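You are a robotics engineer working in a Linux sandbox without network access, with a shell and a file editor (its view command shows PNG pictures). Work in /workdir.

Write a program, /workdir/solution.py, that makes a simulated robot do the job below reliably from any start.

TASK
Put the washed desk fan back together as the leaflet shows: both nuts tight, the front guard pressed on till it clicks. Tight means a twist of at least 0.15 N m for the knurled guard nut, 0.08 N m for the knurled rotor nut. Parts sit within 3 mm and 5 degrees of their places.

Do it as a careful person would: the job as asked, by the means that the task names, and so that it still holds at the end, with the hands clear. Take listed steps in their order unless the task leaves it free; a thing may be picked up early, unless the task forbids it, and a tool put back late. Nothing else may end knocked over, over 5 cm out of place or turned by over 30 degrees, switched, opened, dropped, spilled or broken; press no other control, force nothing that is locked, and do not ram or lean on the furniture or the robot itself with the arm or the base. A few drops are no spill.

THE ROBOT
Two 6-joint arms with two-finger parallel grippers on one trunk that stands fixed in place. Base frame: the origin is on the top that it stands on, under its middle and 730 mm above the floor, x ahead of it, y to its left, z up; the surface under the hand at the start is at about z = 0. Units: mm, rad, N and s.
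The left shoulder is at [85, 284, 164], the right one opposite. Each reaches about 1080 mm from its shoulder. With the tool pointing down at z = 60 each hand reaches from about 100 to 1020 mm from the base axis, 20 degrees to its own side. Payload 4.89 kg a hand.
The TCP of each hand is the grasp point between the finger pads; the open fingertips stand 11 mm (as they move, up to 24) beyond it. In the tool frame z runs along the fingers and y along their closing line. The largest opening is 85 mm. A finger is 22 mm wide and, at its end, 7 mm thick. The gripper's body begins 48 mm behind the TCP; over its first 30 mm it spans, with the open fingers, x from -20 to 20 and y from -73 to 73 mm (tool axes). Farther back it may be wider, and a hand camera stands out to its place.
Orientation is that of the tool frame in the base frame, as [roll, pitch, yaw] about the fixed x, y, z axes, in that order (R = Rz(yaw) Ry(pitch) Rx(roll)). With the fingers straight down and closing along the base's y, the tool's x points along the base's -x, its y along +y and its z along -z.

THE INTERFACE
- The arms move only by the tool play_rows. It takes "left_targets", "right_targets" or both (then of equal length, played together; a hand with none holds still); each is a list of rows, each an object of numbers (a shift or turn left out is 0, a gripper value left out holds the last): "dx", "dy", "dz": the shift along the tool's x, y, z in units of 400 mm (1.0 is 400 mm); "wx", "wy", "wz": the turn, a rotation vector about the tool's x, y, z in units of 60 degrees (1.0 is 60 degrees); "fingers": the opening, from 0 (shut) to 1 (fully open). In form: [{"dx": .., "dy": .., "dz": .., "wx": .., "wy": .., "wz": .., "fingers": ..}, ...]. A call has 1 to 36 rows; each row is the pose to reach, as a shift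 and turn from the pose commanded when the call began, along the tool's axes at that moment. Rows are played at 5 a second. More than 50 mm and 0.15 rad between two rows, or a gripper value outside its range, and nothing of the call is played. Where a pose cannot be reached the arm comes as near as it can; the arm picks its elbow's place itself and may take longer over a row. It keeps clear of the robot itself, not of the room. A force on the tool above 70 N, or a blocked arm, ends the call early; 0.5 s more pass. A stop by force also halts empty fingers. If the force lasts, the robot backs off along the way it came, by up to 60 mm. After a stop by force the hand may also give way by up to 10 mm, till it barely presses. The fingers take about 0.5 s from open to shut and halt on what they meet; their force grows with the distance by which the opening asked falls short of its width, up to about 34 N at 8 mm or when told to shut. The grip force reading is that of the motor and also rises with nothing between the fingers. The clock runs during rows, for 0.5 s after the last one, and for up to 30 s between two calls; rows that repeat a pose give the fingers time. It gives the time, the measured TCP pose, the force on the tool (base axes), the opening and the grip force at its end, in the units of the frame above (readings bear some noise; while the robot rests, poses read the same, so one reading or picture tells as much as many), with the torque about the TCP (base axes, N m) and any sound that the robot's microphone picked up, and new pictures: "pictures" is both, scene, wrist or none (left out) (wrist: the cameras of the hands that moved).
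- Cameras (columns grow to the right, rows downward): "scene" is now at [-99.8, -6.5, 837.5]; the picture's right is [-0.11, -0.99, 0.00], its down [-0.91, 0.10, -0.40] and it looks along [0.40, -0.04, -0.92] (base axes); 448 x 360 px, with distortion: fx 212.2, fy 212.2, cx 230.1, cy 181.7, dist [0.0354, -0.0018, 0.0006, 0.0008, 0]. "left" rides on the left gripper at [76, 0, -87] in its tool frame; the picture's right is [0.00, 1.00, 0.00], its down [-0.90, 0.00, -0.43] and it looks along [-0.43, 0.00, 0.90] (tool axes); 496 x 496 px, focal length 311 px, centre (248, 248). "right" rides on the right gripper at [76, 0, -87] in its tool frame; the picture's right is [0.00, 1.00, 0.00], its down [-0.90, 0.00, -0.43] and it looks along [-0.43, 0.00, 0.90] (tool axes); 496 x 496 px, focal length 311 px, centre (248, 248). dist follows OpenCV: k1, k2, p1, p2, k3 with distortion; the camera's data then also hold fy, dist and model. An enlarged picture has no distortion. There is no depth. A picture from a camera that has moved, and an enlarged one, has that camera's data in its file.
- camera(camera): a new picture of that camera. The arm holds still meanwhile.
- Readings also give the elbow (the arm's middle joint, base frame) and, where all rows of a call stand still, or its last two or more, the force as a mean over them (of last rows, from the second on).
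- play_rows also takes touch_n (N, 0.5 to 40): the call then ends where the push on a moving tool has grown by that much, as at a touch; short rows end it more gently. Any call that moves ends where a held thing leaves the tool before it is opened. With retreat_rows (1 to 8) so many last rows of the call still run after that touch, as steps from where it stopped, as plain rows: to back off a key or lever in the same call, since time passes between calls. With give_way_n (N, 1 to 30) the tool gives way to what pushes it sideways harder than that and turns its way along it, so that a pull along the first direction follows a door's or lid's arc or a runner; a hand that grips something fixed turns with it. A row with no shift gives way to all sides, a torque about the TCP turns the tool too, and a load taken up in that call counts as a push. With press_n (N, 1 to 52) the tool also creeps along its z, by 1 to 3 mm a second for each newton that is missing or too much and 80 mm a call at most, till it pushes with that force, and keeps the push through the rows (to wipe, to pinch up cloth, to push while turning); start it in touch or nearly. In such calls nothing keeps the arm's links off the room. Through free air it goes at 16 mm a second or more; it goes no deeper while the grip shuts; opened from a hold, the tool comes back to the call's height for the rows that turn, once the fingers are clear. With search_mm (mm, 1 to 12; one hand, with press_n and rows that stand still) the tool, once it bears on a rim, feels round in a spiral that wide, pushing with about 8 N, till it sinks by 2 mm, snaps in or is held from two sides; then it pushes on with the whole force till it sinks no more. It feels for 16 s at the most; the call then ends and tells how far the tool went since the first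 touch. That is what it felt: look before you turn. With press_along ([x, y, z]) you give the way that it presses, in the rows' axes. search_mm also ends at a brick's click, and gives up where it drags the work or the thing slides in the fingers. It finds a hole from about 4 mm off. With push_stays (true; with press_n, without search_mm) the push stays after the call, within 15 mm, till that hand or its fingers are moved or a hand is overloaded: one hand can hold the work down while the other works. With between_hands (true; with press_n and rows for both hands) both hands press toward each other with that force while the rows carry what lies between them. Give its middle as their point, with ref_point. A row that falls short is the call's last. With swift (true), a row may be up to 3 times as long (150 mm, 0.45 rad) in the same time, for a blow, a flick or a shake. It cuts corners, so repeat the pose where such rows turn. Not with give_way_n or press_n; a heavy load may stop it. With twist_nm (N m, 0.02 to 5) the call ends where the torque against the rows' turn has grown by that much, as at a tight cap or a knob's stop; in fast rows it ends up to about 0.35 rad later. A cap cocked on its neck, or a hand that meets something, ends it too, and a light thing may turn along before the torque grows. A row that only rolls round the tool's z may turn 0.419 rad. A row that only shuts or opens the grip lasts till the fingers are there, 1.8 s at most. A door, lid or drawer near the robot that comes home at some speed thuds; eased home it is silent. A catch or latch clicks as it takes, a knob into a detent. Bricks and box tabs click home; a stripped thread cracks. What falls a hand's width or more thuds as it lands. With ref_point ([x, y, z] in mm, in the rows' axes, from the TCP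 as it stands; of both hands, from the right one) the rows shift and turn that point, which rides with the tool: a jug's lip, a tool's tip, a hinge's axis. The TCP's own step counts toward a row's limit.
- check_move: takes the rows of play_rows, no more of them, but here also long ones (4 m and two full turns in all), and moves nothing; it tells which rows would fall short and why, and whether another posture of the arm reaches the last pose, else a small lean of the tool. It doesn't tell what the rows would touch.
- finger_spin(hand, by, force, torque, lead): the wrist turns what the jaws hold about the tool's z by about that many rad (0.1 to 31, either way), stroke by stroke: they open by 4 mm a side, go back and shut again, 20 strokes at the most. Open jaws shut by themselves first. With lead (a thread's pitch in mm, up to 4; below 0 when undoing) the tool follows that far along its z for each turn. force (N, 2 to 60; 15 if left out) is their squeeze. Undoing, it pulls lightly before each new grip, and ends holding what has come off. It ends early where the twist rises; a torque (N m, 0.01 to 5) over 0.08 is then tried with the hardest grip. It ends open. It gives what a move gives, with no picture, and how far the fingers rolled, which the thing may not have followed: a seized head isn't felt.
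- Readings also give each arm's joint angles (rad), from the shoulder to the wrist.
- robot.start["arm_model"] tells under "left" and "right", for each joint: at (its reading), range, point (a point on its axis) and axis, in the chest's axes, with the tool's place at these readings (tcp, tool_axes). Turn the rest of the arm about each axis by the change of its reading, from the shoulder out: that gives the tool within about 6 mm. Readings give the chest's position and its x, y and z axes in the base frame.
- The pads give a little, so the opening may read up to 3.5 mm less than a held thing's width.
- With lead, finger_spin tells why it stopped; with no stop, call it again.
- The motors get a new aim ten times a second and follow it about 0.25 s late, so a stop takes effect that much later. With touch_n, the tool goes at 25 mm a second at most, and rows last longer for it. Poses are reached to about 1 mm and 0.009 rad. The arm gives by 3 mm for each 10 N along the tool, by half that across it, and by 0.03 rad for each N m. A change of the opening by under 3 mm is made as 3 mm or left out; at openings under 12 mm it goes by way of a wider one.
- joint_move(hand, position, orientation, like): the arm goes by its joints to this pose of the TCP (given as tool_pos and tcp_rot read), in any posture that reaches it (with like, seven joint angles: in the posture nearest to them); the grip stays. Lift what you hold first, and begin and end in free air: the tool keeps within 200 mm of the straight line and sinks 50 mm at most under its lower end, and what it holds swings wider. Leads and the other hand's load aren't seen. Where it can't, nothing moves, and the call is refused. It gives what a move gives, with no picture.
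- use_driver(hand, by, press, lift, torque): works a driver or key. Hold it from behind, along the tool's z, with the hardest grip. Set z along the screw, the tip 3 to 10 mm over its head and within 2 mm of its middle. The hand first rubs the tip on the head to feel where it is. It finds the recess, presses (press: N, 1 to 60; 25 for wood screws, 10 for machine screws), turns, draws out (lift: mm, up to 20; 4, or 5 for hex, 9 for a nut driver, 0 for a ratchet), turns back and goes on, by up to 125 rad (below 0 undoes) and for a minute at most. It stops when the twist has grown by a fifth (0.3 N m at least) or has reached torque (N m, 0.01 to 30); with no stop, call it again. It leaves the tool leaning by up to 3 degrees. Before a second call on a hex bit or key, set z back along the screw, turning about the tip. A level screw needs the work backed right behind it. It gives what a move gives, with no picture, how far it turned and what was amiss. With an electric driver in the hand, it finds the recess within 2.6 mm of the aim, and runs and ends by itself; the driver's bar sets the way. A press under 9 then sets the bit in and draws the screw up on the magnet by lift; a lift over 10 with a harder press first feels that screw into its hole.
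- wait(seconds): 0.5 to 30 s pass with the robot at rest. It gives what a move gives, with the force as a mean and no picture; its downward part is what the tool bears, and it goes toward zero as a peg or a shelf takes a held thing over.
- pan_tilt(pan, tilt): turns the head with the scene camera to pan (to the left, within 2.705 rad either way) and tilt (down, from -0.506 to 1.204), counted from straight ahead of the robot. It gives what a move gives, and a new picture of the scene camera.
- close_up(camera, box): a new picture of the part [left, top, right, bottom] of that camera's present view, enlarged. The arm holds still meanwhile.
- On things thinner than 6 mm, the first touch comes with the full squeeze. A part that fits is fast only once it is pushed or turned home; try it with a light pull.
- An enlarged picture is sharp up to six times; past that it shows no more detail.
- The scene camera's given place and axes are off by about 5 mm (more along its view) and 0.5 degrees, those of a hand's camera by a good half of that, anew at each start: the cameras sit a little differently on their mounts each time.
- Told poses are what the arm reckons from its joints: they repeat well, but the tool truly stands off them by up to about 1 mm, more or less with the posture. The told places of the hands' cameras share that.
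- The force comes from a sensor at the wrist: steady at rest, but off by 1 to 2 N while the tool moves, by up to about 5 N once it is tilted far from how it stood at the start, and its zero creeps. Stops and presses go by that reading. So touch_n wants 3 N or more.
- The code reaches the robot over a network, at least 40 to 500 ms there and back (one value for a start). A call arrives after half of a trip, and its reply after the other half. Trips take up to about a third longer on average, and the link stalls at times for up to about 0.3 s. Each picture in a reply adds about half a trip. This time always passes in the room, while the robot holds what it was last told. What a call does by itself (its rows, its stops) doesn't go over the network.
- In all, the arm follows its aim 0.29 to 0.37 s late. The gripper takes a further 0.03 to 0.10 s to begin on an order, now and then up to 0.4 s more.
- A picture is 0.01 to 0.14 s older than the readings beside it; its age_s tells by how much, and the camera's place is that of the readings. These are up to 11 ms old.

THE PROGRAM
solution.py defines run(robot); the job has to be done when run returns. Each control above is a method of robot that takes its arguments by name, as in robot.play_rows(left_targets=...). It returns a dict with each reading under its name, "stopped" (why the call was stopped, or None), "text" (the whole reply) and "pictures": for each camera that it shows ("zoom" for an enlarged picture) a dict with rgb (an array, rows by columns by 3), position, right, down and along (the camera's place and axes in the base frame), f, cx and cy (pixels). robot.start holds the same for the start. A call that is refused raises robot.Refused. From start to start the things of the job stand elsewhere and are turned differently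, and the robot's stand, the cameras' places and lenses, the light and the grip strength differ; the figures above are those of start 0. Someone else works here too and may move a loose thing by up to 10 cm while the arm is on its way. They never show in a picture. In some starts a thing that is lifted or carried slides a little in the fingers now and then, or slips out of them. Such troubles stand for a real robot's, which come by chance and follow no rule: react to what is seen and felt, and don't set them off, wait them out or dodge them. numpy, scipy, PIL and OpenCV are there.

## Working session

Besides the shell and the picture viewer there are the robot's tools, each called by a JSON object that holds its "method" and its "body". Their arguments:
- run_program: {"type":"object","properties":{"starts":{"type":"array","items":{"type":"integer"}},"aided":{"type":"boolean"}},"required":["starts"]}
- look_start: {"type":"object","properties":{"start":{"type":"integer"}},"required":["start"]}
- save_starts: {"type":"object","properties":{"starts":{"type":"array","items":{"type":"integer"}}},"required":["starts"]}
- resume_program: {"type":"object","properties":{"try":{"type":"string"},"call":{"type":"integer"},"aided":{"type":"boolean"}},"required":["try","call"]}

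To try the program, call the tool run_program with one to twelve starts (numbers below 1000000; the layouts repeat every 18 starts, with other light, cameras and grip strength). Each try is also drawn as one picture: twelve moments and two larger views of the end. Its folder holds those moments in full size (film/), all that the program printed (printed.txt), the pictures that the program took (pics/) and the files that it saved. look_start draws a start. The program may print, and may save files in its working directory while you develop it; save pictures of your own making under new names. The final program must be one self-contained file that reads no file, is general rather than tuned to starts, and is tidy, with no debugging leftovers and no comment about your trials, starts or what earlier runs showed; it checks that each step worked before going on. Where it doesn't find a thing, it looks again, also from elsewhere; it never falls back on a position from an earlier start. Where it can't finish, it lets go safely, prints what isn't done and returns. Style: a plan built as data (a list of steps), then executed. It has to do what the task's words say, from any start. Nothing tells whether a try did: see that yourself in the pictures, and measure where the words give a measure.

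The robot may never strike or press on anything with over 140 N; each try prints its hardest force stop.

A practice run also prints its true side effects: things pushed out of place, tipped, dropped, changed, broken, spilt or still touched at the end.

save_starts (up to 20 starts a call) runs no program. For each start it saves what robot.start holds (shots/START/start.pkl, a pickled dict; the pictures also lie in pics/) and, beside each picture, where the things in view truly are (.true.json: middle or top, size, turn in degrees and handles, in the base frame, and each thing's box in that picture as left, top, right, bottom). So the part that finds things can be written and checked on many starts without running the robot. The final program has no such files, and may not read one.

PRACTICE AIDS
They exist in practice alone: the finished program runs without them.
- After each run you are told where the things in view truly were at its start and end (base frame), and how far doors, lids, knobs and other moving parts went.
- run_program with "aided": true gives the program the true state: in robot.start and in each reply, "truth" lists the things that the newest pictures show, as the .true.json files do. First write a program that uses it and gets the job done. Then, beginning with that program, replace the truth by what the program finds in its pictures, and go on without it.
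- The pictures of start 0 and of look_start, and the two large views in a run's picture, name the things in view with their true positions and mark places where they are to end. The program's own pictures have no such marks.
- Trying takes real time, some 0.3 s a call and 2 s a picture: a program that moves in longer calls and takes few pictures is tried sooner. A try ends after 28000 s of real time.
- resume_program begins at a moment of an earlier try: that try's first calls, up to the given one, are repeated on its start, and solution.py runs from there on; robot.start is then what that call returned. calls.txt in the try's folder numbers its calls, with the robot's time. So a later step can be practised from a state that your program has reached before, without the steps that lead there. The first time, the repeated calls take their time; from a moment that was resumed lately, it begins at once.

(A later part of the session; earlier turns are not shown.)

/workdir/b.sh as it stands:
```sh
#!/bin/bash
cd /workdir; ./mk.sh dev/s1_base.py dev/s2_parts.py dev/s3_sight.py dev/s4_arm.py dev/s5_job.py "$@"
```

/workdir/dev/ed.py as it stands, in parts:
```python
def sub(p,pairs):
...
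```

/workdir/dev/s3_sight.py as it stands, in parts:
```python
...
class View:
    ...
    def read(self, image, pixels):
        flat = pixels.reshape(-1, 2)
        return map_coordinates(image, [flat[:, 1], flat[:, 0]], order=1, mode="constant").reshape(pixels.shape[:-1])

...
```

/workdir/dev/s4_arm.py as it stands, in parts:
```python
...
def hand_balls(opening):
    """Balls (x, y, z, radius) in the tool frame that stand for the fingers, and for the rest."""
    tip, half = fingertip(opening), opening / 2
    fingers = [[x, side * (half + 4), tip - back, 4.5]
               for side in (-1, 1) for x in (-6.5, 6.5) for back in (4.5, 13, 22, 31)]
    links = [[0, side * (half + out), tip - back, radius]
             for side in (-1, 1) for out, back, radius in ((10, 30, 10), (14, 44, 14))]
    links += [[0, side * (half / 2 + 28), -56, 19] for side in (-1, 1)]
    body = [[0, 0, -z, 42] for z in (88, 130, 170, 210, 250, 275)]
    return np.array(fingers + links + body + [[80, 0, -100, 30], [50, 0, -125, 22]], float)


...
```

```bash
cd /workdir && cat dev/s5_job.py
```

```text
# --------------------------------------------------------------------------------------------
# The job.
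# --------------------------------------------------------------------------------------------

# Where the hands wait and look over the table from; the later rows are for looking again.
LOOKOUTS = [{"left": Pose(np.array([x, left, z]), tool_axes(0, lean)),
             "right": Pose(np.array([x, -right, z]), tool_axes(0, lean, unit(np.array([0, -0.2, 1]))))}
            for x, left, right, z, lean in ((370.0, 330, 350, 440, 0.25), (400.0, 160, 460, 400, 0.2),
                                            (370.0, 400, 200, 420, 0.25))]
# Stations round the fan: the hand's turn, and how far it stands aside and above the plain station.
ROUND = [(-1.5, 0, 0), (1.5, 0, 0)]
WIDE_ROUND = [(-2.0, 0, 0), (-1.0, 60, 0), (0.0, -60, 0), (1.0, 0, 90), (2.0, 0, 0)]
HIGH_ROUND = [(yaw, 0, 80) for yaw in (-2.2, -0.75, 0.75, 2.2)]
LEANS = np.arange(-19, 21) * np.pi / 20
YAWS = np.arange(-12, 12) * np.pi / 12
CARRY_HEIGHT = 35
THREAD_LEAD = 1.25
TWIST_MARGIN = 2.2
SETBACKS = 12


class Job:
    def __init__(self, robot):
        self.link, self.room = Link(robot), Room()
        self.arms = [Arm(self.link, self.room, name) for name in ("left", "right")]
        self.arms[0].other, self.arms[1].other = self.arms[::-1]
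        self.fitted = []  # the parts that are done
        self.overview = []  # the latest Views from the lookouts
        self.homes = {}  # the spot on the table from which each part was last taken
        self.mislaid = []  # the parts that may have fallen, and so may lie anywhere and any way up

    @property
    def fan(self):
        """The middle of the stand's underside."""
        return self.room.places[STAND.name].foot

    @property
    def top(self):
        return max(part.seat + part.height for part in [STAND] + self.fitted)

    def note_fan(self, foot):
        for part in [STAND] + self.fitted:
            self.room.places[part.name] = Place(foot + part.seat * UP, UP)

    # Looking.

    def go_and_look(self, lookouts):
        for arm in self.arms:
            if length(arm.pose.at - lookouts[arm.name].at) > 5:
                with suppress(NoWay):
                    arm.travel([[lookouts[arm.name]]], FULL_OPENING)
        return [arm.look(arm.pose.at * [1, 1, 0]) for arm in self.arms]

    def find_surroundings(self, views):
        """Finds the leaflet and the wall, which the arms have to keep clear of."""
        head = self.link.ask("pan_tilt", pan=0, tilt=1.15)["pictures"]["scene"]
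        view, point = View(head, [], 900), np.array([400.0, 330, 50])
        middle, half = view.project(point), view.focal * 420 / dot(point - view.at, view.axes[2]) * np.array([1, 0.8])
        box = [int(max(value, 0)) for value in (*(middle - half), *(middle + half))]
        picture = self.link.ask("close_up", camera="scene", box=box)["pictures"]["zoom"]
        hidden = self.arms[0].hulls() + self.arms[1].hulls() + hulls_of(MAST)
        self.room.leaflet = find_leaflet(View(picture, hidden, 900), views)
        self.room.left_wall = find_left_wall(views[0], 500)

    def survey(self, step):
        """Finds the fan and the loose parts, looking from elsewhere if need be. Tells whether the step's part is seen."""
        fan_seen = step.part in self.mislaid
        for lookouts in LOOKOUTS:
            self.overview = views = self.go_and_look(lookouts)
            if self.room.leaflet is None:
                self.find_surroundings(views)
            if self.room.leaflet is not None:
                for view in views:
                    view.hide_leaflet(self.room.leaflet)
            known = self.room.places.get(STAND.name)
            fan = (known and self.confirm(step.fan, find_upright(views, step.fan, known.foot, 12))
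                   or not fan_seen and self.confirm(step.fan, find_upright(views, step.fan)))
            if fan:
                fan_seen = True
                self.note_fan(fan.foot)
            found = {part.name: place for part in PARTS.values() if part not in [STAND] + self.fitted
                     if (place := self.confirm(part, find_upright(views, part)))}
            self.room.places.update(found)
            on_fan = step.part in self.mislaid and lookouts is LOOKOUTS[0] and self.find_on_fan(step.part)
            if fan_seen and (on_fan or step.part.name in found):
                return True
        if not fan_seen:
            raise Trouble("the stand is not found")
        return False

    def confirm(self, part, fits):
        """The Place of the first of these Fits that enlarged pictures bear out, or None."""
        for place, _ in fits:
            closer = [self.refit(arm.views_of(part, place), part, place)
                      for arm, whole in zip(self.arms, self.overview) if whole.shows(part, place)]
            if closer and (best := best_of(closer)).support > SURE_SUPPORT:
                return best.place
        return None

    def refit(self, views, part, place):
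        """The Fit of a part close to that place. On the table, a mislaid one is tried every way up."""
        guesses = [place]
        if part in self.mislaid and abs(lowest(part, place)) < 2:
            guesses = postures(part, spot_under(part, place))
        return best_of(find_near(views, part, guess, NEARBY) for guess in guesses)

    def find_on_fan(self, part):
        """Looks for a mislaid part on the fan and against it. Tells whether it is there."""
        arm = self.arms[int(self.fan[1] < 0)]
        views = self.look_round(arm, HIGH_ROUND, self.top, lambda: [arm.look(self.fan + 120 * UP, 105 + part.radius)])
        fits = [fit for fit in find_fallen(views, part, self.fan) if fit.support > LEAST_SUPPORT]
        if fits:
            place = fits[0].place
            on_table = lying(part, spot_under(part, place), place.axis)
            flat = abs(place.foot[2] - on_table.foot[2]) < 4 and angle_between(place.axis, on_table.axis) < 0.1
            self.room.places[part.name] = on_table if flat else place
        return bool(fits)

    def look_round(self, arm, stations, top, look):
        """The Views that `look` gives from several sides of the fan, which reaches up to `top`."""
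        views = []
        over = self.fan + (max(top, STAND.height) + 40) * UP
        middle = arm.roll_at(Pose(over, tool_axes(0)))
        for yaw, aside, rise in stations[::-1] if arm.roll_at(arm.pose) < 0 else stations:
            axes = tool_axes(middle + yaw)
            with suppress(NoWay):
                arm.travel([[Pose(over + way * aside * axes[:, 1] + (rise + more) * UP, axes)]
                            for more, way in product((0, 40), (1, -1))], FULL_OPENING)
                views += look()
        if len(views) < 2:
            raise Trouble(f"the {arm.name} hand cannot look at the fan")
        return views

    def views_round(self, arm, stations, part, place):
        return self.look_round(arm, stations, place.foot[2] + part.height, lambda: arm.views_of(part, place))

    def learn_camera(self, arm):
        """Finds, from views of the bare stand, how the hand's camera truly sits."""
        views = self.views_round(arm, WIDE_ROUND, STAND, upright(self.fan))
        fit = fit_edges(views[::2], STAND.edges[:3], upright(self.fan), reach=12, mount=arm.mount)
        fit = fit_edges(views, STAND.edges, fit.place, reach=2.5, mount=arm.mount)
        if fit.support < 0.5:
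            arm.mount[:] = 0
            raise Trouble("the stand is not where it was")
        self.note_fan(fit.place.foot)

    def measure_fan(self, arm, step):
        """Measures where the fan is, as this arm reckons places."""
        views = self.views_round(arm, ROUND, step.fan, upright(self.fan))
        fit = find_near(views, step.fan, upright(self.fan), NEARBY)
        if fit.support < LEAST_SUPPORT:
            raise Trouble("the fan is not where it was")
        self.note_fan(fit.place.foot)

    # Taking and setting down.

    def grasps(self, arm, part, place):
        """The ways to hold the part at that place, the handiest first: (cost, pose over it, pose on it)."""
        grip, heading = part.grip, np.arctan2(place.axis[1], place.axis[0])
        costs, poses = [], []
        for yaw, lean, side in product(YAWS, [0] if grip.offset else LEANS, [1, -1] if grip.offset else [0]):
            axes = tool_axes(heading + yaw, lean, place.axis)
            if axes[2, 2] < -0.7:
                ahead = axes[:, 2] + np.cos(lean) * place.axis
                height = grip.low + FINGER_HALF_WIDTH * abs(np.sin(lean))
                tips = (place.foot + (height if np.cos(lean) > 0 else part.height - height) * place.axis
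                        + 10 * ahead + side * grip.offset * axes[:, 1])
                poses.append(Pose(tips - fingertip(grip.width) * axes[:, 2], axes))
                costs.append(150 * abs(lean) + 2 * length(turn_between(arm.pose.axes, axes)))
        if not poses:
            return []
        overs = [backed_off(pose, grip.high - grip.low + 22) for pose in poses]
        rolls = arm.posture(*map(np.array, zip(*poses)))[1]
        room_over = arm.clearance([backed_off(pose, 25) for pose in overs], grip.opening)
        costs = (np.array(costs) + rolls ** 2 + np.maximum(35 - room_over, 0) + length(place.foot - arm.shoulder) / 20
                 + max(arm.side * place.foot[1] - 130, 0) * 2)
        free = (arm.clearance(poses, grip.opening, [part.name]) > 0) & (arm.clearance(overs, grip.opening) > 3)
        return [(costs[k], overs[k], poses[k]) for k in np.argsort(costs) if free[k]]

    def arm_for(self, part):
        options = [(grasps[0][0], k) for k, arm in enumerate(self.arms)
                   if (grasps := self.grasps(arm, part, self.room.places[part.name]))]
        if not options:
            raise Trouble(f"the {part.name} is out of reach")
        return self.arms[min(options)[1]]

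    def look_again(self, arm, part):
        """Measures a loose part from close by. Tells how far it is from where it was thought to be."""
        before = self.room.places[part.name]
        fit = self.refit(arm.views_of(part, before), part, before)
        if fit.support < LEAST_SUPPORT:
            fit = next(iter(find_upright([arm.look(before.foot)], part, before.foot, 130)), fit)
        if fit.support < LEAST_SUPPORT:
            raise Trouble(f"the {part.name} is no longer where it was")
        self.room.places[part.name] = fit.place
        return length(fit.place.foot - before.foot) + 10 * angle_between(fit.place.axis, before.axis)

    def take_hold(self, arm, part):
        """Closes in on the part, following it if it is moved, and shuts the fingers on it."""
        for _ in range(6):
            ways = [way for _, *way in self.grasps(arm, part, self.room.places[part.name])]
            over, on = arm.travel(ways[:12] + ways[12:200:6], part.grip.opening)
            if self.look_again(arm, part) > 1.2:
                continue
            if not arm.slide(on, touch_n=TOUCH) and self.look_again(arm, part) < 2:
                break
            arm.slide(over)
        else:
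            raise Trouble(f"the fingers do not get round the {part.name}")
        arm.settle(on, 0.6)
        arm.set_fingers(0)
        if not -4 < arm.reading("opening") - part.grip.width < 3:
            raise Trouble(f"the fingers did not shut on the {part.name}")
        arm.held, arm.in_hand = part, into_tool(arm.pose, self.room.places.pop(part.name))

    def pick_up(self, arm, part):
        self.take_hold(arm, part)
        if lowest(part, arm.load) < 2:
            self.homes[part.name] = spot_under(part, arm.load)
        self.lift(arm)
        arm.measure_load()
        self.link.sounds.clear()

    def lift(self, arm):
        """Lifts the load off the table; or off the fan, gently, as it may be caught there."""
        height = lowest(arm.held, arm.load)
        if height < CARRY_HEIGHT - 5:
            arm.slide(backed_off(arm.pose, CARRY_HEIGHT))
        elif height > 60 and length((arm.load.foot - self.fan)[:2]) < BACK_GUARD.radius:
            if arm.slide(shifted(arm.pose, max(self.top + 15 - height, 0) * UP), touch_n=PULL):
                raise Trouble(f"the {arm.held.name} is caught on the fan")

    def fetch(self, arm, part):
        """Picks the part up square in the fingers; where it can't at once, sets it down better and takes it again."""
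        for _ in range(5):
            self.pick_up(arm, part)
            if angle_between(arm.in_hand.axis, -UP) < 0.2:
                return
            self.put_down(arm, self.free_spots(arm))
        raise Trouble(f"the {part.name} cannot be taken from above")

    def set_aside(self, part):
        """Takes a part from the fan back to the table."""
        arm = self.arm_for(part)
        self.make_room(arm)
        self.pick_up(arm, part)
        self.put_down(arm, [self.homes[part.name]] + self.free_spots(arm))

    def make_room(self, arm):
        if length(arm.other.pose.at - LOOKOUTS[0][arm.other.name].at) > 5:
            arm.other.travel([[LOOKOUTS[0][arm.other.name]]])

    def carry(self, arm, foot, height, without=()):
        """Brings the load to that height over the point, such that it can be lowered onto it and taken again."""
        ways = [[arm.bringing(foot * [1, 1, 0] + height * UP, yaw), arm.bringing(foot, yaw)] for yaw in YAWS]
        overs, ons = zip(*ways)
        rolls = arm.posture(*map(np.array, zip(*ons)))[1]
        room = arm.clearance(ons, without=without)
        costs = (2 * np.abs(rolls - arm.roll_at(arm.pose)) + rolls ** 2
                 + np.maximum(35 - arm.clearance([shifted(pose, 25 * UP) for pose in overs]), 0))
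        for k in np.flatnonzero(room > 0):
            if (place := out_of_tool(ons[k], arm.in_hand)).axis[2] < 0.7:
                costs[k] += min((cost for cost, *_ in self.grasps(arm, arm.held, place)), default=1000)
        arm.travel([ways[k] for k in np.argsort(costs) if room[k] > 0])

    def free_spots(self, arm):
        """Bare places on the table where the load can stand and be taken straight from above, the best first."""
        part, spots = arm.held, grid(np.arange(160, 420, 20), np.arange(-500, 501, 20), [0])
        gaps = self.room.gap(spots + 20 * UP) - part.radius
        disc = np.concatenate([r * spokes(UP, 12) for r in np.linspace(10, part.radius + 35, 4)])
        clutter = mismatch(self.overview, [(look, disc, 0) for look in ("wires", "blue", "red")], spots, np.eye(3))
        costs = (length(spots - arm.pose.at * [1, 1, 0]) + 600 * clutter + 6 * np.maximum(70 - gaps, 0)
                 + 2 * np.maximum(arm.side * spots[:, 1] - 100, 0))
        usable = (gaps > 15) & (length(spots - arm.shoulder * [1, 1, 0]) > 280)
        return spread_out(spots[usable][np.argsort(costs[usable])], 50, 8)

    def put_down(self, arm, spots):
        """Stands the load on the first of these spots that it can be brought to."""
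        part = arm.held
        for spot in spots:
            try:
                self.carry(arm, spot, CARRY_HEIGHT)
            except NoWay:
                continue
            arm.measure_load()
            if not arm.slide(arm.bringing(spot + 8 * UP), touch_n=TOUCH):
                arm.play(arm.straight(arm.bringing(spot - 1.5 * UP), 2), touch_n=TOUCH)
            return self.release(arm, part, lying(part, spot_under(part, arm.load), arm.load.axis))
        raise Trouble(f"there is no room to put the {part.name} down")

    def release(self, arm, part, place):
        arm.held, self.room.places[part.name] = None, place
        arm.set_fingers(part.grip.opening)
        arm.slide(backed_off(arm.pose, part.grip.high - part.grip.low + 22))

    # Fitting.

    def is_on_guide(self, part, place, highest):
        """Whether the part is level, on the fan's axis, and between its seat and that height."""
        foot = place.foot - self.fan
        return part.seat - 2 < foot[2] < highest and length(foot[:2]) < 4 and place.axis[2] > np.cos(0.07)

    def put_on(self, arm, part):
        """Brings the load over the fan, lines it up and lowers it till it rests there."""
        self.carry(arm, self.fan + part.rest * UP, self.top + 22, [other.name for other in [STAND] + self.fitted])
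        for _ in range(2):
            arm.measure_load()
            if arm.load.foot[2] > part.entry + 12:
                arm.slide(arm.bringing(self.fan + arm.load.foot[2] * UP))
                arm.slide(arm.bringing(self.fan + (part.entry + 6) * UP), touch_n=TOUCH)
                arm.measure_load()
            arm.settle(arm.bringing(self.fan + (part.entry + 4) * UP))
            if self.lower(arm, part):
                return True
            if arm.slide(shifted(arm.pose, (part.entry + 8 - arm.load.foot[2]) * UP), touch_n=PULL):
                break
        return False

    def lower(self, arm, part):
        """Lowers the load on its guide; where it catches, presses lightly, then feels round. Tells whether it rests."""
        for help_it in ({}, {"press_n": 9}, {"press_n": 9, "search_mm": 4}):
            if help_it:
                arm.press(**help_it)
            depth = max(arm.load.foot[2] - part.rest + 3, 1)
            arm.play(arm.straight(shifted(arm.pose, -depth * UP), 2), touch_n=TOUCH)
            arm.measure_load()
            if self.is_on_guide(part, arm.load, part.rest + 1.5):
                return True
        return False

    def screw_down(self, arm, step):
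        """Runs the nut down its thread a turn at a time, then tightens it."""
        part, at = step.part, arm.load.foot
        self.room.places[part.name], arm.held = arm.load, None
        arm.set_fingers(part.grip.opening)
        above = part.grip.low + fingertip(part.grip.width) + 0.5
        first, pushes = min(at[2] + 1, self.fan[2] + part.rest), [12, 24]
        for turns in range(9):
            z = max(first - (turns - 1) * THREAD_LEAD, self.fan[2] + part.seat) + above
            arm.stand_straight(np.array([*at[:2], z]))
            snug = self.link.ask("finger_spin", hand=arm.name, by=2 * np.pi, force=15, torque=0.08,
                                 lead=THREAD_LEAD)["stopped"]
            at = arm.pose.at
            if snug and pushes:
                arm.stand_straight(np.array([*at[:2], z - 0.5]))
                if self.tighten(arm, part, step.twist, pushes.pop(0)):
                    self.note_fan(np.array([*arm.pose.at[:2], self.fan[2]]))
                    return self.release(arm, part, Place(self.fan + part.seat * UP, UP))
        raise Trouble(f"the {part.name} does not get tight")

    @staticmethod
    def tighten(arm, part, twist, push):
        """Turns the nut slowly till the wrist has twice felt well over the twist. Tells whether it did.

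        The hand bears down meanwhile, so that the stand does not turn along.
        """
        arm.set_fingers(0)
        first, felt = arm.pose.axes, 0
        while felt < 2 and (left := 0.55 - turn_between(first, arm.pose.axes)[2]) > 0.1:
            at, axes = arm.pose
            angles = [0, 0, 0, *np.arange(0.02, min(left, 0.4), 0.02)]
            felt += arm.play([Pose(at, turn(-angle * UP) @ axes) for angle in angles],
                             press_n=push, twist_nm=TWIST_MARGIN * twist)
        arm.set_fingers(part.grip.opening)
        return felt > 0

    def press_home(self, arm, step):
        """Presses the guard on till it clicks."""
        for push in (22, 32, 42):
            arm.press(press_n=push)
            if self.link.sounds.count("snap"):
                break
        if not self.link.sounds.count("snap"):
            raise Trouble(f"the {step.part.name} does not click")
        self.release(arm, step.part, arm.load)

    def leave(self, arm, step):
        self.release(arm, step.part, arm.load)

    def check(self, arm, step):
        """Looks whether the part sits at its place."""
        seat = Place(self.fan + step.part.seat * UP, UP)
        fit = find_near(self.views_round(arm, ROUND, step.part, seat), step.part, seat, ON_FAN)
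        self.room.places[step.part.name] = fit.place
        off = fit.place.foot - seat.foot
        if (fit.support < LEAST_SUPPORT or length(off[:2]) > 5 or abs(off[2]) > 2.2
                or angle_between(fit.place.axis, UP) > 0.07):
            raise Trouble(f"the {step.part.name} does not sit at its place")

    def attempt(self, step):
        """Fits the step's part, from wherever it is seen to be."""
        part = step.part
        place = self.survey(step) and self.room.places[part.name]
        guided = place and self.is_on_guide(part, place, part.entry + 2)
        if part is ROTOR_NUT and part in self.mislaid and not guided and (not place or 90 < place.foot[2] < 145):
            return self.reach_under_rotor(part)
        if not place:
            raise Trouble(f"the {part.name} is not found")
        if not guided and lowest(part, place) > 2:
            self.set_aside(part)
        arm = self.arm_for(part)
        if not self.fitted and not arm.other.mount.any():
            self.learn_camera(arm.other)
        self.make_room(arm)
        if guided:
            self.take_hold(arm, part)
            rests = self.lower(arm, part)
        else:
            if not self.fitted and not arm.mount.any():
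                self.learn_camera(arm)
            else:
                self.measure_fan(arm, step)
            self.fetch(arm, part)
            rests = self.put_on(arm, part)
        if not rests:
            raise Trouble(f"the {part.name} does not go on")
        step.fasten(self, arm, step)
        self.check(arm, step)
        self.fitted.append(part)

    def reach_under_rotor(self, part):
        """Takes the rotor off again, to get at a part that has fallen in among the blades."""
        self.fitted.remove(ROTOR)
        self.set_aside(ROTOR)
        if not self.find_on_fan(part):
            raise Trouble(f"the {part.name} is not found")
        self.set_aside(part)

    def let_go(self):
        """Puts down whatever is held, and takes the hands up and clear."""
        for arm in self.arms:
            if arm.held and arm.reading("opening") > 0.4 * arm.held.grip.width:
                with suppress(Trouble):
                    self.lift(arm)
                    self.put_down(arm, [self.homes[arm.held.name]] + self.free_spots(arm))
            arm.held = None
            with suppress(Trouble):
                if arm.pose.at[2] < 300:
                    arm.set_fingers(min(arm.reading("opening") + 15, FULL_OPENING))
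                    arm.slide(backed_off(arm.pose, 50))
            for _ in range(2):
                with suppress(Trouble):
                    arm.travel([[lookouts[arm.name]] for lookouts in LOOKOUTS])
                    break
                with suppress(Trouble):
                    arm.back_out()

    def follow(self, plan):
        """Takes the first step that isn't done, again and again, till all are done or too much has gone wrong."""
        for _ in range(len(plan) + SETBACKS):
            if len(self.fitted) == len(plan):
                break
            step = plan[len(self.fitted)]
            try:
                self.attempt(step)
            except Trouble as trouble:
                print(f"{step.part.name}: {trouble}")
                self.mislaid = [part for part in PARTS.values() if part.name in self.homes]
                self.let_go()
        self.let_go()


def raised(things, part):
    """Edges or patches of a part, told from the stand's underside once the part is on the fan."""
    return [thing._replace(z=thing.z + part.seat) for thing in things]


def fan_showing(edges):
    """The fan with its back guard on, known by that guard's rim and by these further edges."""
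    return STAND._replace(edges=edges + raised(BACK_GUARD.edges[:2], BACK_GUARD),
                          patches=raised([Patch("wires", 75, 24, 1), Patch("wires", 104, 24, 0)], BACK_GUARD))


# "fan" is how the fan looks before the step; "twist" is the least that makes a nut tight.
Step = namedtuple("Step", "part fan fasten twist", defaults=(Job.leave, None))
PLAN = [
    Step(BACK_GUARD, STAND),
    Step(GUARD_NUT, fan_showing(STAND.edges[3:]), Job.screw_down, twist=0.15),
    Step(ROTOR, fan_showing(STAND.edges[5:] + raised(GUARD_NUT.edges[:2], GUARD_NUT))),
    Step(ROTOR_NUT, fan_showing(STAND.edges[7:] + raised(ROTOR.edges[:3], ROTOR)), Job.screw_down, twist=0.08),
    Step(FRONT_GUARD, fan_showing(raised(ROTOR_NUT.edges, ROTOR_NUT)), Job.press_home),
]


def run(robot):
    job = Job(robot)
    job.follow(PLAN)
    missing = [step.part.name for step in PLAN if step.part not in job.fitted]
    print("Not done: " + ", ".join(missing) if missing else "The fan is together.")
```

```bash
cd /workdir && cat dev/t48.py dev/off.py dev/ed.py dev/wrap.py dev/drop.py dev/m1.py dev/m2.py dev/res.py t.sh mk.sh; ls; ls tries 2>/dev/null | tail -30
```

```text
exec(open('/workdir/dev/off.py').read())
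L=load('/workdir/runs/033_start0'); ims=[]
for x in L:
    if x[1]=='close_up':
        v=mkview(x,'zoom',500); a=ARMS['right']; at,ax=a.pose; im=np.clip(np.array(v.rgb)*1.5,0,255).astype(np.uint8); im=cv2.resize(im,None,fx=1.5,fy=1.5)
        for b in hand_balls(a.reading('opening')):
            c=at+ax@b[:3]; u=v.project(c)*1.5; cv2.circle(im,tuple(int(t) for t in u),int(1.5*v.focal*b[3]/length(c-v.at)),(0,255,0),1)
        ims.append(im)
sheet(ims[:4],2)
import pickle,glob,time,sys,os
exec(''.join(open(f'/workdir/dev/{f}.py').read() for f in ('s1_base','s2_parts','s3_sight','s4_arm','s5_job')))
np.set_printoptions(precision=2,suppress=True,linewidth=200)
TN={'desk fan stand':'stand','white back guard':'back guard','knurled guard nut':'guard nut','fan rotor':'rotor','knurled rotor nut':'rotor nut','blue front guard':'front guard','leaflet':'leaflet'}
class Rb: pass
_r=Rb(); _r.start=pickle.load(open('/workdir/shots/0/start.pkl','rb'))
LK=Link(_r); ROOM=Room(); ARMS={n:Arm(LK,ROOM,n) for n in('left','right')}; ARMS['left'].other=ARMS['right']; ARMS['right'].other=ARMS['left']
def mkview(entry,key,distance,mount=None):
    n,name,k,r=entry; LK.readings.update(r)
    cam=k.get('camera',key) if key=='zoom' else key
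    balls=ARMS['left'].hulls()+ARMS['right'].hulls()+hulls_of(MAST)
    v=View(r['pictures'][key],balls,distance,*(() if cam=='scene' else (ARMS[cam].pose.axes,np.zeros(6) if mount is None else mount)))
    v.rgb=r['pictures'][key]['rgb']; v.cam=cam; v.n=n
    return v
def tplace(t):
    p=np.array(t['centre'][:2]+[t['foot_top_z'][0]],float)
    if t['name']=='fan rotor': a=np.radians(t['yaw']); p[:2]+=-6.7*np.array([np.cos(a),np.sin(a)])+0.*np.array([-np.sin(a),np.cos(a)])
    return Place(p,UP)
def draw(v,items=(),mask=True):
    im=np.array(v.rgb).copy()
    if mask: im[v.free==0]=(im[v.free==0]*.6+[60,0,60]).astype(np.uint8)
    for edges,place in items:
        for e in edges:
            P,N,sh=outline(e,place,v,int(np.clip(4*e.radius,32,96))); P=P[sh]
            for u in v.project(P): cv2.circle(im,tuple(int(round(x*4)) for x in np.clip(u,-1e4,1e4)),3,(0,255,0),-1,cv2.LINE_AA,2)
    return im
def sheet(ims,cols,out='/workdir/pics/a.png',scale=1):
    h=max(i.shape[0] for i in ims); w=max(i.shape[1] for i in ims); M=np.zeros((h*((len(ims)+cols-1)//cols),w*cols,3),np.uint8)
    for k,i in enumerate(ims): M[k//cols*h:k//cols*h+i.shape[0],k%cols*w:k%cols*w+i.shape[1]]=i if i.ndim==3 else (np.clip(i,0,1)*255)[...,None]
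    cv2.imwrite(out,cv2.resize(M[...,::-1],None,fx=scale,fy=scale,interpolation=cv2.INTER_AREA))

def load(d):
    L=pickle.load(open(d+'/log.pkl','rb')); acc={}; out=[]
    for n,name,k,r in L:
        for p in r.get('pictures',{}).values():
            if np.ndim(p['rgb'])<3: p['rgb']=cv2.imdecode(p['rgb'],1)
        acc.update({a:b for a,b in r.items() if a not in('pictures','truth')}); r=dict(acc,**r); out.append((n,name,k,r))
    return out
def truth(entry): return {TN[t['name']]:t for t in entry[3].get('truth',[]) if t['name'] in TN}

def vw(L,n,point,mount=None):
    x=L[n-1]; key=list(x[3]['pictures'])[0]; d=length(np.array(x[3]['pictures'][key]['position'])-point)
    return mkview(x,key,d,mount)
def pics(L,a,b): return [x[0] for x in L[a-1:b] if x[3].get('pictures')]
def sub(p,pairs):
    s=open(p).read()
    for a,b in pairs:
        if isinstance(a,tuple):
            i=s.index(a[0]); j=s.index(a[1],i); s=s[:i]+b+s[j:]
        else:
            assert s.count(a)==1,(p,a,s.count(a)); s=s.replace(a,b)
    open(p,'w').write(s)


# ---- DEV ----
import pickle, time, traceback, functools
np.set_printoptions(precision=1,suppress=True,linewidth=200)
TN={'desk fan stand':'stand','white back guard':'back guard','knurled guard nut':'guard nut','fan rotor':'rotor','knurled rotor nut':'rotor nut','blue front guard':'front guard'}
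LOG=open('trace.txt','w'); DEPTH=[0]; REC=[None]
def say(*a):
    r=REC[0]; print(f'[{len(r.log)} t{r.clock:.0f}]'+' '*DEPTH[0],*a,file=LOG,flush=True)
class Rec:
    def __init__(s,robot):
        s.r=robot; s.start=robot.start; s.Refused=robot.Refused; s.log=[]; s.T={}; s.tag=None; s.clock=0; s.note(robot.start)
    def note(s,r):
        s.clock=r.get('clock',s.clock)
        for t in r.get('truth',[]):
            if t['name'] in TN: s.T[TN[t['name']]]=t
    def __getattr__(s,name):
        def f(**k):
            try: r=getattr(s.r,name)(**k)
            except s.Refused as e: s.log.append((len(s.log)+1,name,dict(k,tag=s.tag),{})); say('REFUSED',name,e); raise
            s.note(r); s.log.append((len(s.log)+1,name,dict(k,tag=s.tag),r))
            if r.get('heard'): say('HEARD',r['heard'])
            if name=='finger_spin': h=k['hand']; say('spin',r.get('fingers rolled'),r['stopped'],np.array(r[h+'_tool_pos']),np.array(r[h+'_tcp_rot'])*57.3)
            elif r.get('stopped'): h='left' if 'left_targets' in k else 'right'; say('stop',r['stopped'][:70],np.array(r[h+'_tool_pos']),r[h+'_force'],'yaw',round(r[h+'_tcp_rot'][2]*57.3,1))
            if name=='check_move' and 'fall short' in r['text']: say('short',[l for l in r['text'].split('\n') if 'short' in l][0][:170])
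            return r
        return f
    def true(s,n):
        t=s.T.get(n)
        if not t: return ''
        p=np.array(t['centre'][:2]+[t['foot_top_z'][0] if t['tilt']<12 else t['centre'][2]],float)
        if n=='rotor': a=np.radians(t['yaw']); p[:2]+=-6.7*np.array([np.cos(a),np.sin(a)])
        return f"T{p} tilt {t['tilt']} yaw {t['yaw']}"
def fmt(v):
    if isinstance(v,Fit): return f'{fmt(v.place)} s{v.support:.2f}'
    if isinstance(v,Place): return f'{v.foot} {np.degrees(angle_between(v.axis,UP)):.1f}deg'
    if isinstance(v,Pose): return f'{v.at} lean {np.degrees(angle_between(v.axes[:,2],-UP)):.0f} yaw {np.degrees(np.arctan2(-v.axes[0,1],v.axes[1,1])):.0f}'
    if isinstance(v,Part) or isinstance(v,Arm): return v.name
    if isinstance(v,Step): return v.part.name
    if isinstance(v,(float,np.floating)): return f'{v:.2f}'
    if isinstance(v,(np.ndarray,int,bool,np.bool_,str)) or v is None: return str(v)
    if isinstance(v,list) and v and isinstance(v[0],Pose): return fmt(v[0])
    return '.'
def traced(owner,name,enter=True,after=None):
    raw=owner[name] if isinstance(owner,dict) else owner.__dict__[name]; static=isinstance(raw,staticmethod); f=raw.__func__ if static else raw
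    @functools.wraps(f)
    def g(*a,**k):
        args=' '.join(x for x in map(fmt,a) if x!='.'); old=REC[0].tag
        if enter: say('>',name,args); REC[0].tag=name+' '+args
        DEPTH[0]+=1; t0=time.process_time()
        try: r=f(*a,**k)
        except Trouble as e: DEPTH[0]-=1; say('!',name,e); raise
        finally: REC[0].tag=old
        DEPTH[0]-=1
        if after: say('<',name,after(r,*a),f'cpu{time.process_time()-t0:.1f}' if time.process_time()-t0>2 else '')
        return r
    if isinstance(owner,dict): owner[name]=g
    else: setattr(owner,name,staticmethod(g) if static else g)
G=globals()
_fn=find_near; QUIET=[0]
def find_near(v,p,*a):
    r=_fn(v,p,*a)
    if not QUIET[0]: say('< find_near',f'{p.name} {fmt(r)} d{misfit_of(v,p,r):.2f} {REC[0].true(p.name)}')
    return r
_bo=best_of
def best_of(fits):
    if isinstance(fits,list): return _bo(fits)
    QUIET[0]=1; fits=sorted(fits,key=lambda f:-f.support); QUIET[0]=0
    other=[f for f in fits if angle_between(f.place.axis,fits[0].place.axis)>0.6]
    LAST[0]=f'(next {other[0].support:.2f} {np.degrees(angle_between(other[0].place.axis,UP)):.0f}deg)' if other else ''
    return fits[0]
LAST=['']
traced(Job,'refit',False,lambda r,j,v,p,*a:f'{p.name} {fmt(r)} {LAST[0]} d{misfit_of(v,p,r):.2f} {REC[0].true(p.name)}')
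traced(G,'find_fallen',False,lambda r,v,p,*a:f'{p.name} '+' | '.join(f'{fmt(x)} d{misfit_of(v,p,x):.2f}' for x in r)+f' {REC[0].true(p.name)}')
_det=Arm.detours
def detours(s,*a):
    for x in _det(s,*a): say('detour',len(x)); yield x
Arm.detours=detours
STATES=[]; _att=Job.attempt
def attempt(j,step):
    STATES.append(dict(call=len(REC[0].log)+OFFSET[0],step=step.part.name,places={n:tuple(p) for n,p in j.room.places.items()},leaflet=j.room.leaflet and tuple(j.room.leaflet),wall=j.room.left_wall,fitted=[p.name for p in j.fitted],mislaid=[p.name for p in j.mislaid],homes=dict(j.homes),mounts=[a.mount.copy() for a in j.arms],sounds=list(j.link.sounds),
       readings={k:v for k,v in j.link.readings.items() if k not in('pictures','truth','text')}))
    pickle.dump(STATES,open('states.pkl','wb')); say('STATE',len(STATES)-1)
    return _att(j,step)
Job.attempt=attempt; OFFSET=[0]
traced(Arm,'press'); traced(Arm,'back_out')
traced(Arm,'travel',False,lambda r,a,*_:f'{a.name} {fmt(r)}')
#traced(Arm,'twist',False,lambda r,a,*_:f'{r:.2f} F{a.reading("force")} yaw {a.reading("tcp_rot")[2]}')
traced(Arm,'measure_load',False,lambda r,a:f'in hand {a.in_hand.foot} {a.in_hand.axis[:2]*57.3} open {a.reading("opening")}')
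traced(Job,'measure_fan')
traced(Job,'learn_camera',True,lambda r,j,a:f'{j.fan} mount {a.mount*[1,1,1,1e3,1e3,1e3]} {REC[0].true("stand")}')
if 'peek' in Job.__dict__: traced(Job,'peek',False,lambda r,j,*a:f'{r.place.foot-j.fan} s{r.support:.2f}')
traced(Job,'find_surroundings',False,lambda r,j,v:f'{j.room.leaflet and j.room.leaflet.at} wall {j.room.left_wall}')
for n in [n for n in ('attempt','survey','take_hold','put_down','put_on','screw_down','tighten','press_home','check','let_go','release','carry','find_on_fan','set_aside','reach_under_rotor','lift','lower') if n in Job.__dict__]: traced(Job,n)
PLAN[:]=[s._replace(fasten=getattr(Job,s.fasten.__name__)) for s in PLAN]
_run=run
def run(robot):
    REC[0]=rec=Rec(robot)
    try: _run(rec)
    except Exception: traceback.print_exc(file=LOG); print(traceback.format_exc()[-600:])
    finally:
        LOG.flush(); print('sim time',rec.clock,'calls',len(rec.log))
        for x in rec.log:
            for p in x[3].get('pictures',{}).values(): p['rgb']=cv2.imencode('.jpg',np.asarray(p['rgb']),[1,95])[1]
        pickle.dump(rec.log,open('log.pkl','wb'))

# forced drops, to practise the recovery
DROPPED=set(); ARMED=[None]; RND=[None]
_put=Job.put_on; _play=Arm.play
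def put_on(j,arm,part):
    if RND[0] is None: RND[0]=np.random.default_rng(int(np.asarray(j.link.robot.start['pictures']['scene']['rgb']).sum()) if 'scene' in j.link.robot.start.get('pictures',{}) else 0)
    ARMED[0]=j if part.name not in DROPPED and part.name in MODES else None
    try: return _put(j,arm,part)
    finally: ARMED[0]=None
def play(arm,poses,opening=None,**o):
    j=ARMED[0]
    if j is None or len(poses)<5: return _play(arm,poses,opening,**o)
    ARMED[0]=None; part=arm.held; DROPPED.add(part.name); R=RND[0]; mode=R.choice(MODES[part.name])
    feet=np.array([out_of_tool(p,arm.in_hand).foot for p in poses]); d=length((feet-j.fan)[:,:2])
    if mode=='tumble':
        at,ax=arm.pose; _play(arm,arm.straight(Pose(at+45*UP,ax@turn([0,-R.uniform(.5,.75),0])))); poses=[arm.pose]*3; k=0
    else:
        want=R.uniform(0,100 if part.radius<30 else 120); k=int(np.argmax((d<=want)&(feet[:,2]>150))) if mode=='over' else R.integers(2,len(poses)-1)
        if mode=='over' and R.uniform()<.2: poses=poses+[poses[-1]]*3; k=len(poses)-3
        k=max(k-1,0)
    if k>12: _play(arm,poses[:k-10]); poses=poses[k-10:]; k=10
    poses=(poses+[poses[-1]]*3)[:k+2]; rows=arm.rows(poses)
    for r in rows[arm.name+'_targets'][k:]: r['fingers']=min(part.grip.opening+10,85)/85
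    arm.link.ask('play_rows',**rows); say('DROP',mode,part.name,arm.load.foot-j.fan); arm.link.ask('wait',seconds=1.5); arm.held=None
    if part is BACK_GUARD or part is FRONT_GUARD: arm.slide(backed_off(arm.pose,30))
    raise Trouble('forced drop '+mode)
Job.put_on=put_on; Arm.play=play
MODES={'back guard':['over'],'guard nut':['over','over','tumble'],'rotor':['over'],'rotor nut':['over','over','tumble'],'front guard':['over']}
MODES={'guard nut':['over','over','tumble'],'rotor nut':['over','over','tumble']}
import sys,pickle,os
d='/workdir/runs/'+sys.argv[1]; S=pickle.load(open(d+'/states.pkl','rb'))[int(sys.argv[2])]
open('/workdir/dev/state.py','w').write(f"""
STATE=pickle.loads({pickle.dumps(S)!r}); OFFSET[0]=STATE['call']; _init=Job.__init__
def init(j,robot):
    S=STATE; robot.start=dict(S['readings'],**robot.start); _init(j,robot)
    j.room.places={{n:Place(*p) for n,p in S['places'].items()}}; j.room.leaflet=S['leaflet'] and Pose(*S['leaflet']); j.room.left_wall=S['wall']
    j.fitted=[PARTS[n] for n in S['fitted']]; j.mislaid=[PARTS[n] for n in S['mislaid']]; j.homes=S['homes']; j.link.sounds=S['sounds']
    for a,m in zip(j.arms,S['mounts']): a.mount[:]=m
Job.__init__=init
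""")
os.system('/workdir/b.sh dev/wrap.py dev/state.py '+' '.join(sys.argv[3:])); print('resume',sys.argv[1],'call',S['call'],S['step'])
#!/bin/bash
# t.sh run start : trace without survey noise
cd /workdir; awk '/> survey/{s=1} /> (learn_camera|measure_fan|take_hold|let_go|set_aside|reach)|! /{s=0} !(s&&/find_near|refit|travel/)' runs/$1_start$2/trace.txt | grep -v '< travel' | sed 's/stopped in row [0-9]* ([a-z]* hand): the force on the tool changed by as much/TOUCH/; s/  */ /g' | cut -c1-${3:-170}
#!/bin/bash
cd /workdir; cat "$@" > solution.py; python3 -m py_compile solution.py
__pycache__
b.sh
bak
dev
m.sh
mk.sh
mont.py
p.sh
pics
runs
shots
solution.py
start0
t.sh
tab.py
```

```bash
cd /workdir && python3 - <<'E'
exec(open('dev/ed.py').read())
sub('dev/s4_arm.py',[('''    links += [[0, side * (half / 2 + 28), -56, 19] for side in (-1, 1)]
    body = [[0, 0, -z, 42] for z in (88, 130, 170, 210, 250, 275)]
    return np.array(fingers + links + body + [[80, 0, -100, 30], [50, 0, -125, 22]], float)''',
'''    links += [[0, side * y, z, radius]
              for side in (-1, 1) for y, z, radius in ((half / 2 + 28, -56, 19), (48, -82, 24))]
    body = [[0, 0, -z, 42] for z in (88, 130, 170, 210, 250, 275)]
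    fittings = [[78, 0, -99, 26], [50, 0, -125, 22], [-40, 0, -90, 23], [-40, 0, -118, 23]]
    return np.array(fingers + links + body + fittings, float)''')])
E
python3 dev/t48.py
```

```text
(no output)
```

View /workdir/pics/a.png

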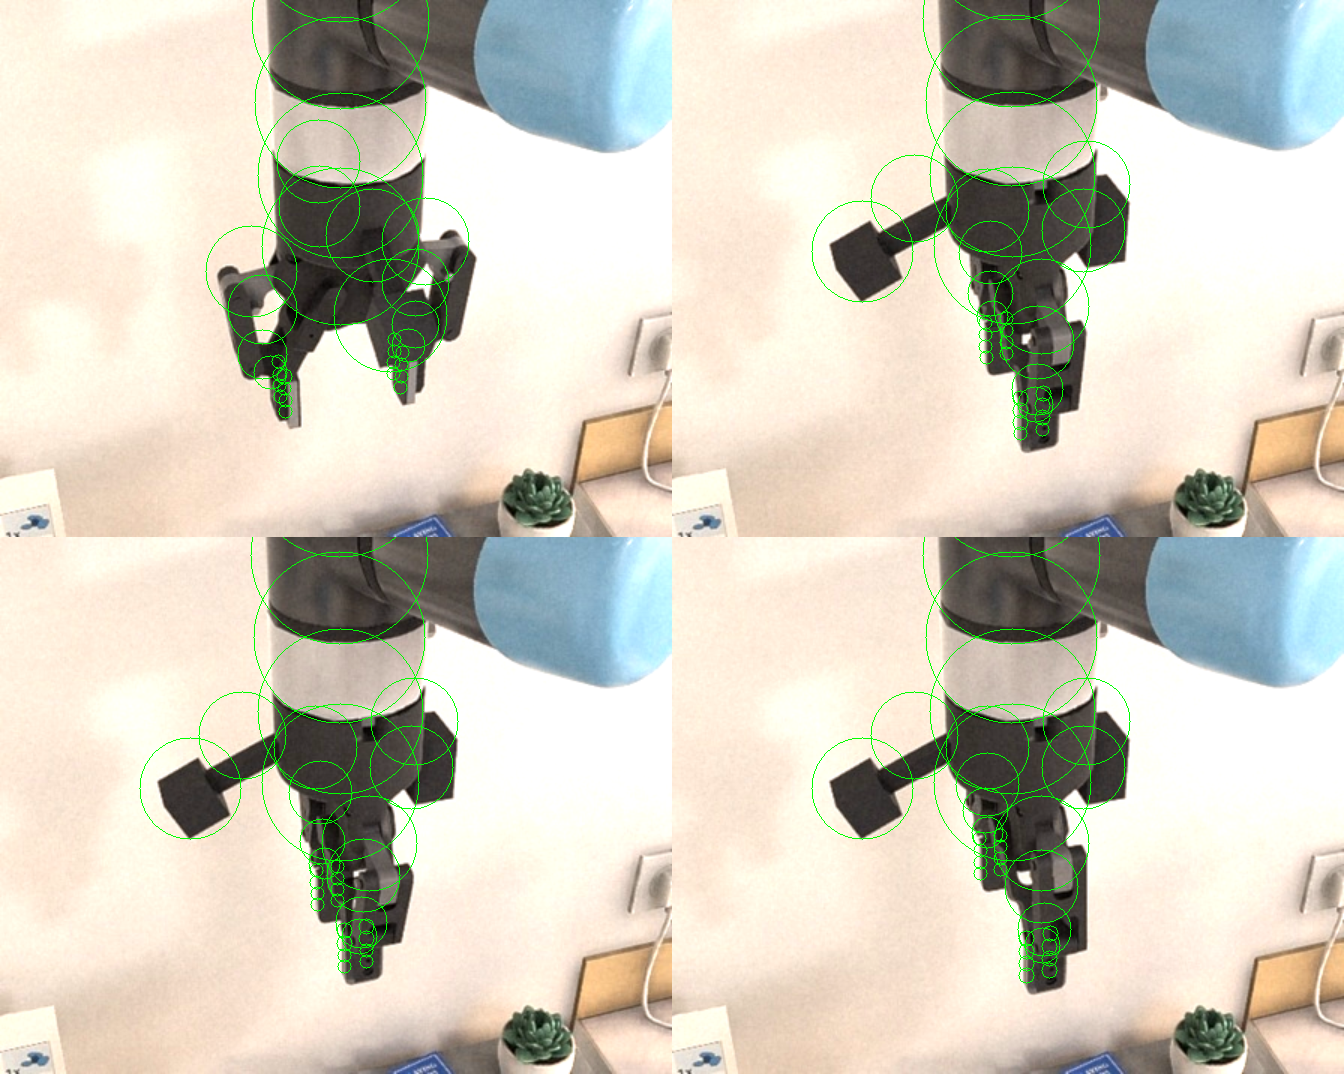

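```bash
cd /workdir && sed -i 's/(48, -82, 24))\]/(50, -80, 26))]/' dev/s4_arm.py && cat dev/t44.py && ls dev/t4[5-9].py && cat dev/t47.py | head -40; (OMP_NUM_THREADS=1 OPENBLAS_NUM_THREADS=1 python3 dev/dry.py 0 > /tmp/dry0.txt 2>&1 &) ; cat dev/dry.py
```

```text
exec(open('/workdir/dev/off.py').read())
exec(open('/workdir/dev/t38.py').read().split('\nfor ')[0]) if 0 else None
import re
def mounts(d):
    m={}; who=None
    for l in open(d+'/trace.txt'):
        if '> learn_camera' in l: who=l.split()[-1]
        if '< learn_camera' in l: m[who]=np.array(re.search(r'mount \[(.*?)\]',l).group(1).split(),float)*[1,1,1,1e-3,1e-3,1e-3]
    return m
if __name__=='__main__':
  for d,ns in (('031_start56',[291,293,344,349,353]),('031_start63',[357,360,302])):
    d='/workdir/runs/'+d; L=load(d); m=mounts(d)
    for n in ns:
        t=truth(L[n-1])['rotor nut']; c=np.array(t['centre'],float); v=[vw(L,n,c,m['left'])]; t0=time.time()
        F=[find_near(v,ROTOR_NUT,g,NEARBY) for g in postures(ROTOR_NUT,c*[1,1,0]+[3,-3,0])]
        print(n,c,t['tilt'],t['yaw'],'%.1fs'%(time.time()-t0),' | '.join(f'{spot_under(ROTOR_NUT,f.place)[:2]} {f.place.axis} s{f.support:.2f} d{misfit_of(v,ROTOR_NUT,f):.2f}' for f in likeliest(v,ROTOR_NUT,F)[:3]))
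dev/t45.py
dev/t46.py
dev/t47.py
dev/t48.py
exec(open('/workdir/dev/off.py').read())
exec(open('/workdir/dev/t40.py').read().split('def parts')[1].split('fan=np')[0].join(['def parts','']))
for s,ns in ((58,[213,218]),(65,[328,338,343])):
    L=load(f'/workdir/runs/032_start{s}'); T={}
    for n in ns:
        for e in L[:n]: T.update(truth(e))
        ROOM.places={k:tplace(t) for k,t in T.items() if k in PARTS and k!='guard nut'}
        arm=ARMS['left']
        for m in (n-1,n):
            LK.readings.update(L[m-1][3]); p=arm.pose
            print(s,m,L[m-1][1],p.at,'z',p.axes[:,2],'x',p.axes[:,0],arm.reading('force'),arm.reading('torque'),parts(arm,[p]).round(0))
        print(L[n-1][2]['left_targets'][-1],L[n-1][3]['stopped'][:40])
        f=ROOM.places['back guard']; rim=f.foot+40*UP+86*spokes(UP,90); loc=(rim-p.at)@p.axes; k=np.argsort(np.abs(loc[:,1]))[:4]; print('rim in tool',loc[k].round(0).tolist())
        print({k:v.foot.round() for k,v in ROOM.places.items()})
exec(open('/workdir/dev/off.py').read())
from multiprocessing import Pool
LAY=pickle.load(open('/workdir/dev/layouts.pkl','rb'))
def dry(args):
    lay,seed=args; rnd=np.random.default_rng(seed*100+lay); D=LAY[lay]; log=[]
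    r=Rb(); r.start=pickle.load(open(f'/workdir/shots/{lay}/start.pkl','rb')); job=Job(r); R=job.link.readings
    job.room.leaflet=Pose(*D['leaflet']); job.room.left_wall=D['wall']
    job.room.places={n:Place(f.copy(),UP) for n,f in D['places'].items()}
    if seed:
        for n in rnd.permutation(list(PARTS)[1:])[:3]:
            for _ in range(30):
                f=job.room.places[n].foot+np.r_[rnd.uniform(-75,75,2),0]
                if job.room.gap(skin(PARTS[n],Place(f,UP)),[n]).min()>3 and min(length(f[:2]-a.shoulder[:2]) for a in job.arms)>80+PARTS[n].radius and length(f[:2])>60+PARTS[n].radius: job.room.places[n]=Place(f,UP); break
    def play(self,poses,opening=None,**o):
        R[self.name+'_tool_pos']=poses[-1].at; R[self.name+'_tcp_rot']=Rotation.from_matrix(poses[-1].axes).as_euler('xyz')
        if opening is not None: R[self.name+'_opening']=opening or cur[0].grip.width
        return False
    Arm.play=play; Arm.can_follow=lambda s,p:True; Arm.views_of=lambda s,p,pl:[1]; Arm.look=lambda s,*a:1; Arm.measure_load=lambda s:None; Arm.press=lambda s,**k:None
    Job.look_again=lambda s,*a:0
    G=globals(); G['find_near']=lambda v,p,g,*a:Fit(g,1); G['fit_edges']=lambda v,e,g,*a,**k:Fit(g,1); G['mismatch']=lambda v,m,o,f:0*o[:,0]
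    Job.survey=lambda s,step:bool(s.go_and_look(LOOKOUTS[0]))
    Job.lower=lambda s,a,p:a.slide(a.bringing(s.fan+p.rest*UP)) or True
    det=DET
    def detours(self,f,l,c):
        t=time.process_time(); got=False
        for x in det(self,f,l,c): got=True; log.append(f'detour{len(x)}({time.process_time()-t:.0f}s)'); yield x
        log.append(f'nodetour({time.process_time()-t:.0f}s)')
    Arm.detours=detours
    def trav(self,goals,opening=None):
        try: return TRAV(self,goals,opening)
        except NoWay: log.append(f'NOWAY[{self.name} {self.pose.at.round()}->{goals[0][0].at.round() if goals else None}]'); raise
    Arm.travel=trav
    cur=[None]; t=time.process_time()
    def fasten(job,arm,step): job.release(arm,step.part,Place(job.fan+step.part.seat*UP,UP))
    for step in PLAN:
        cur[0]=step.part; log.append('|'+step.part.name[:7])
        try: job.attempt(step._replace(fasten=fasten))
        except Trouble as e: log.append('FAIL '+str(e)); break
    job.let_go()
    return f'{lay} {seed} cpu{time.process_time()-t:.0f} '+' '.join(log)
DET=Arm.detours; TRAV=Arm.travel
if __name__=='__main__':
    seeds=eval(sys.argv[1]); lays=eval(sys.argv[2]) if len(sys.argv)>2 else sorted(LAY)
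    with Pool(os.cpu_count()) as p:
        for l in p.imap(dry,[(l,s) for s in seeds for l in lays]):
            if len(sys.argv)>3 or 'NOWAY' in l or 'FAIL' in l or 'detour' in l: print(l,flush=True)
```

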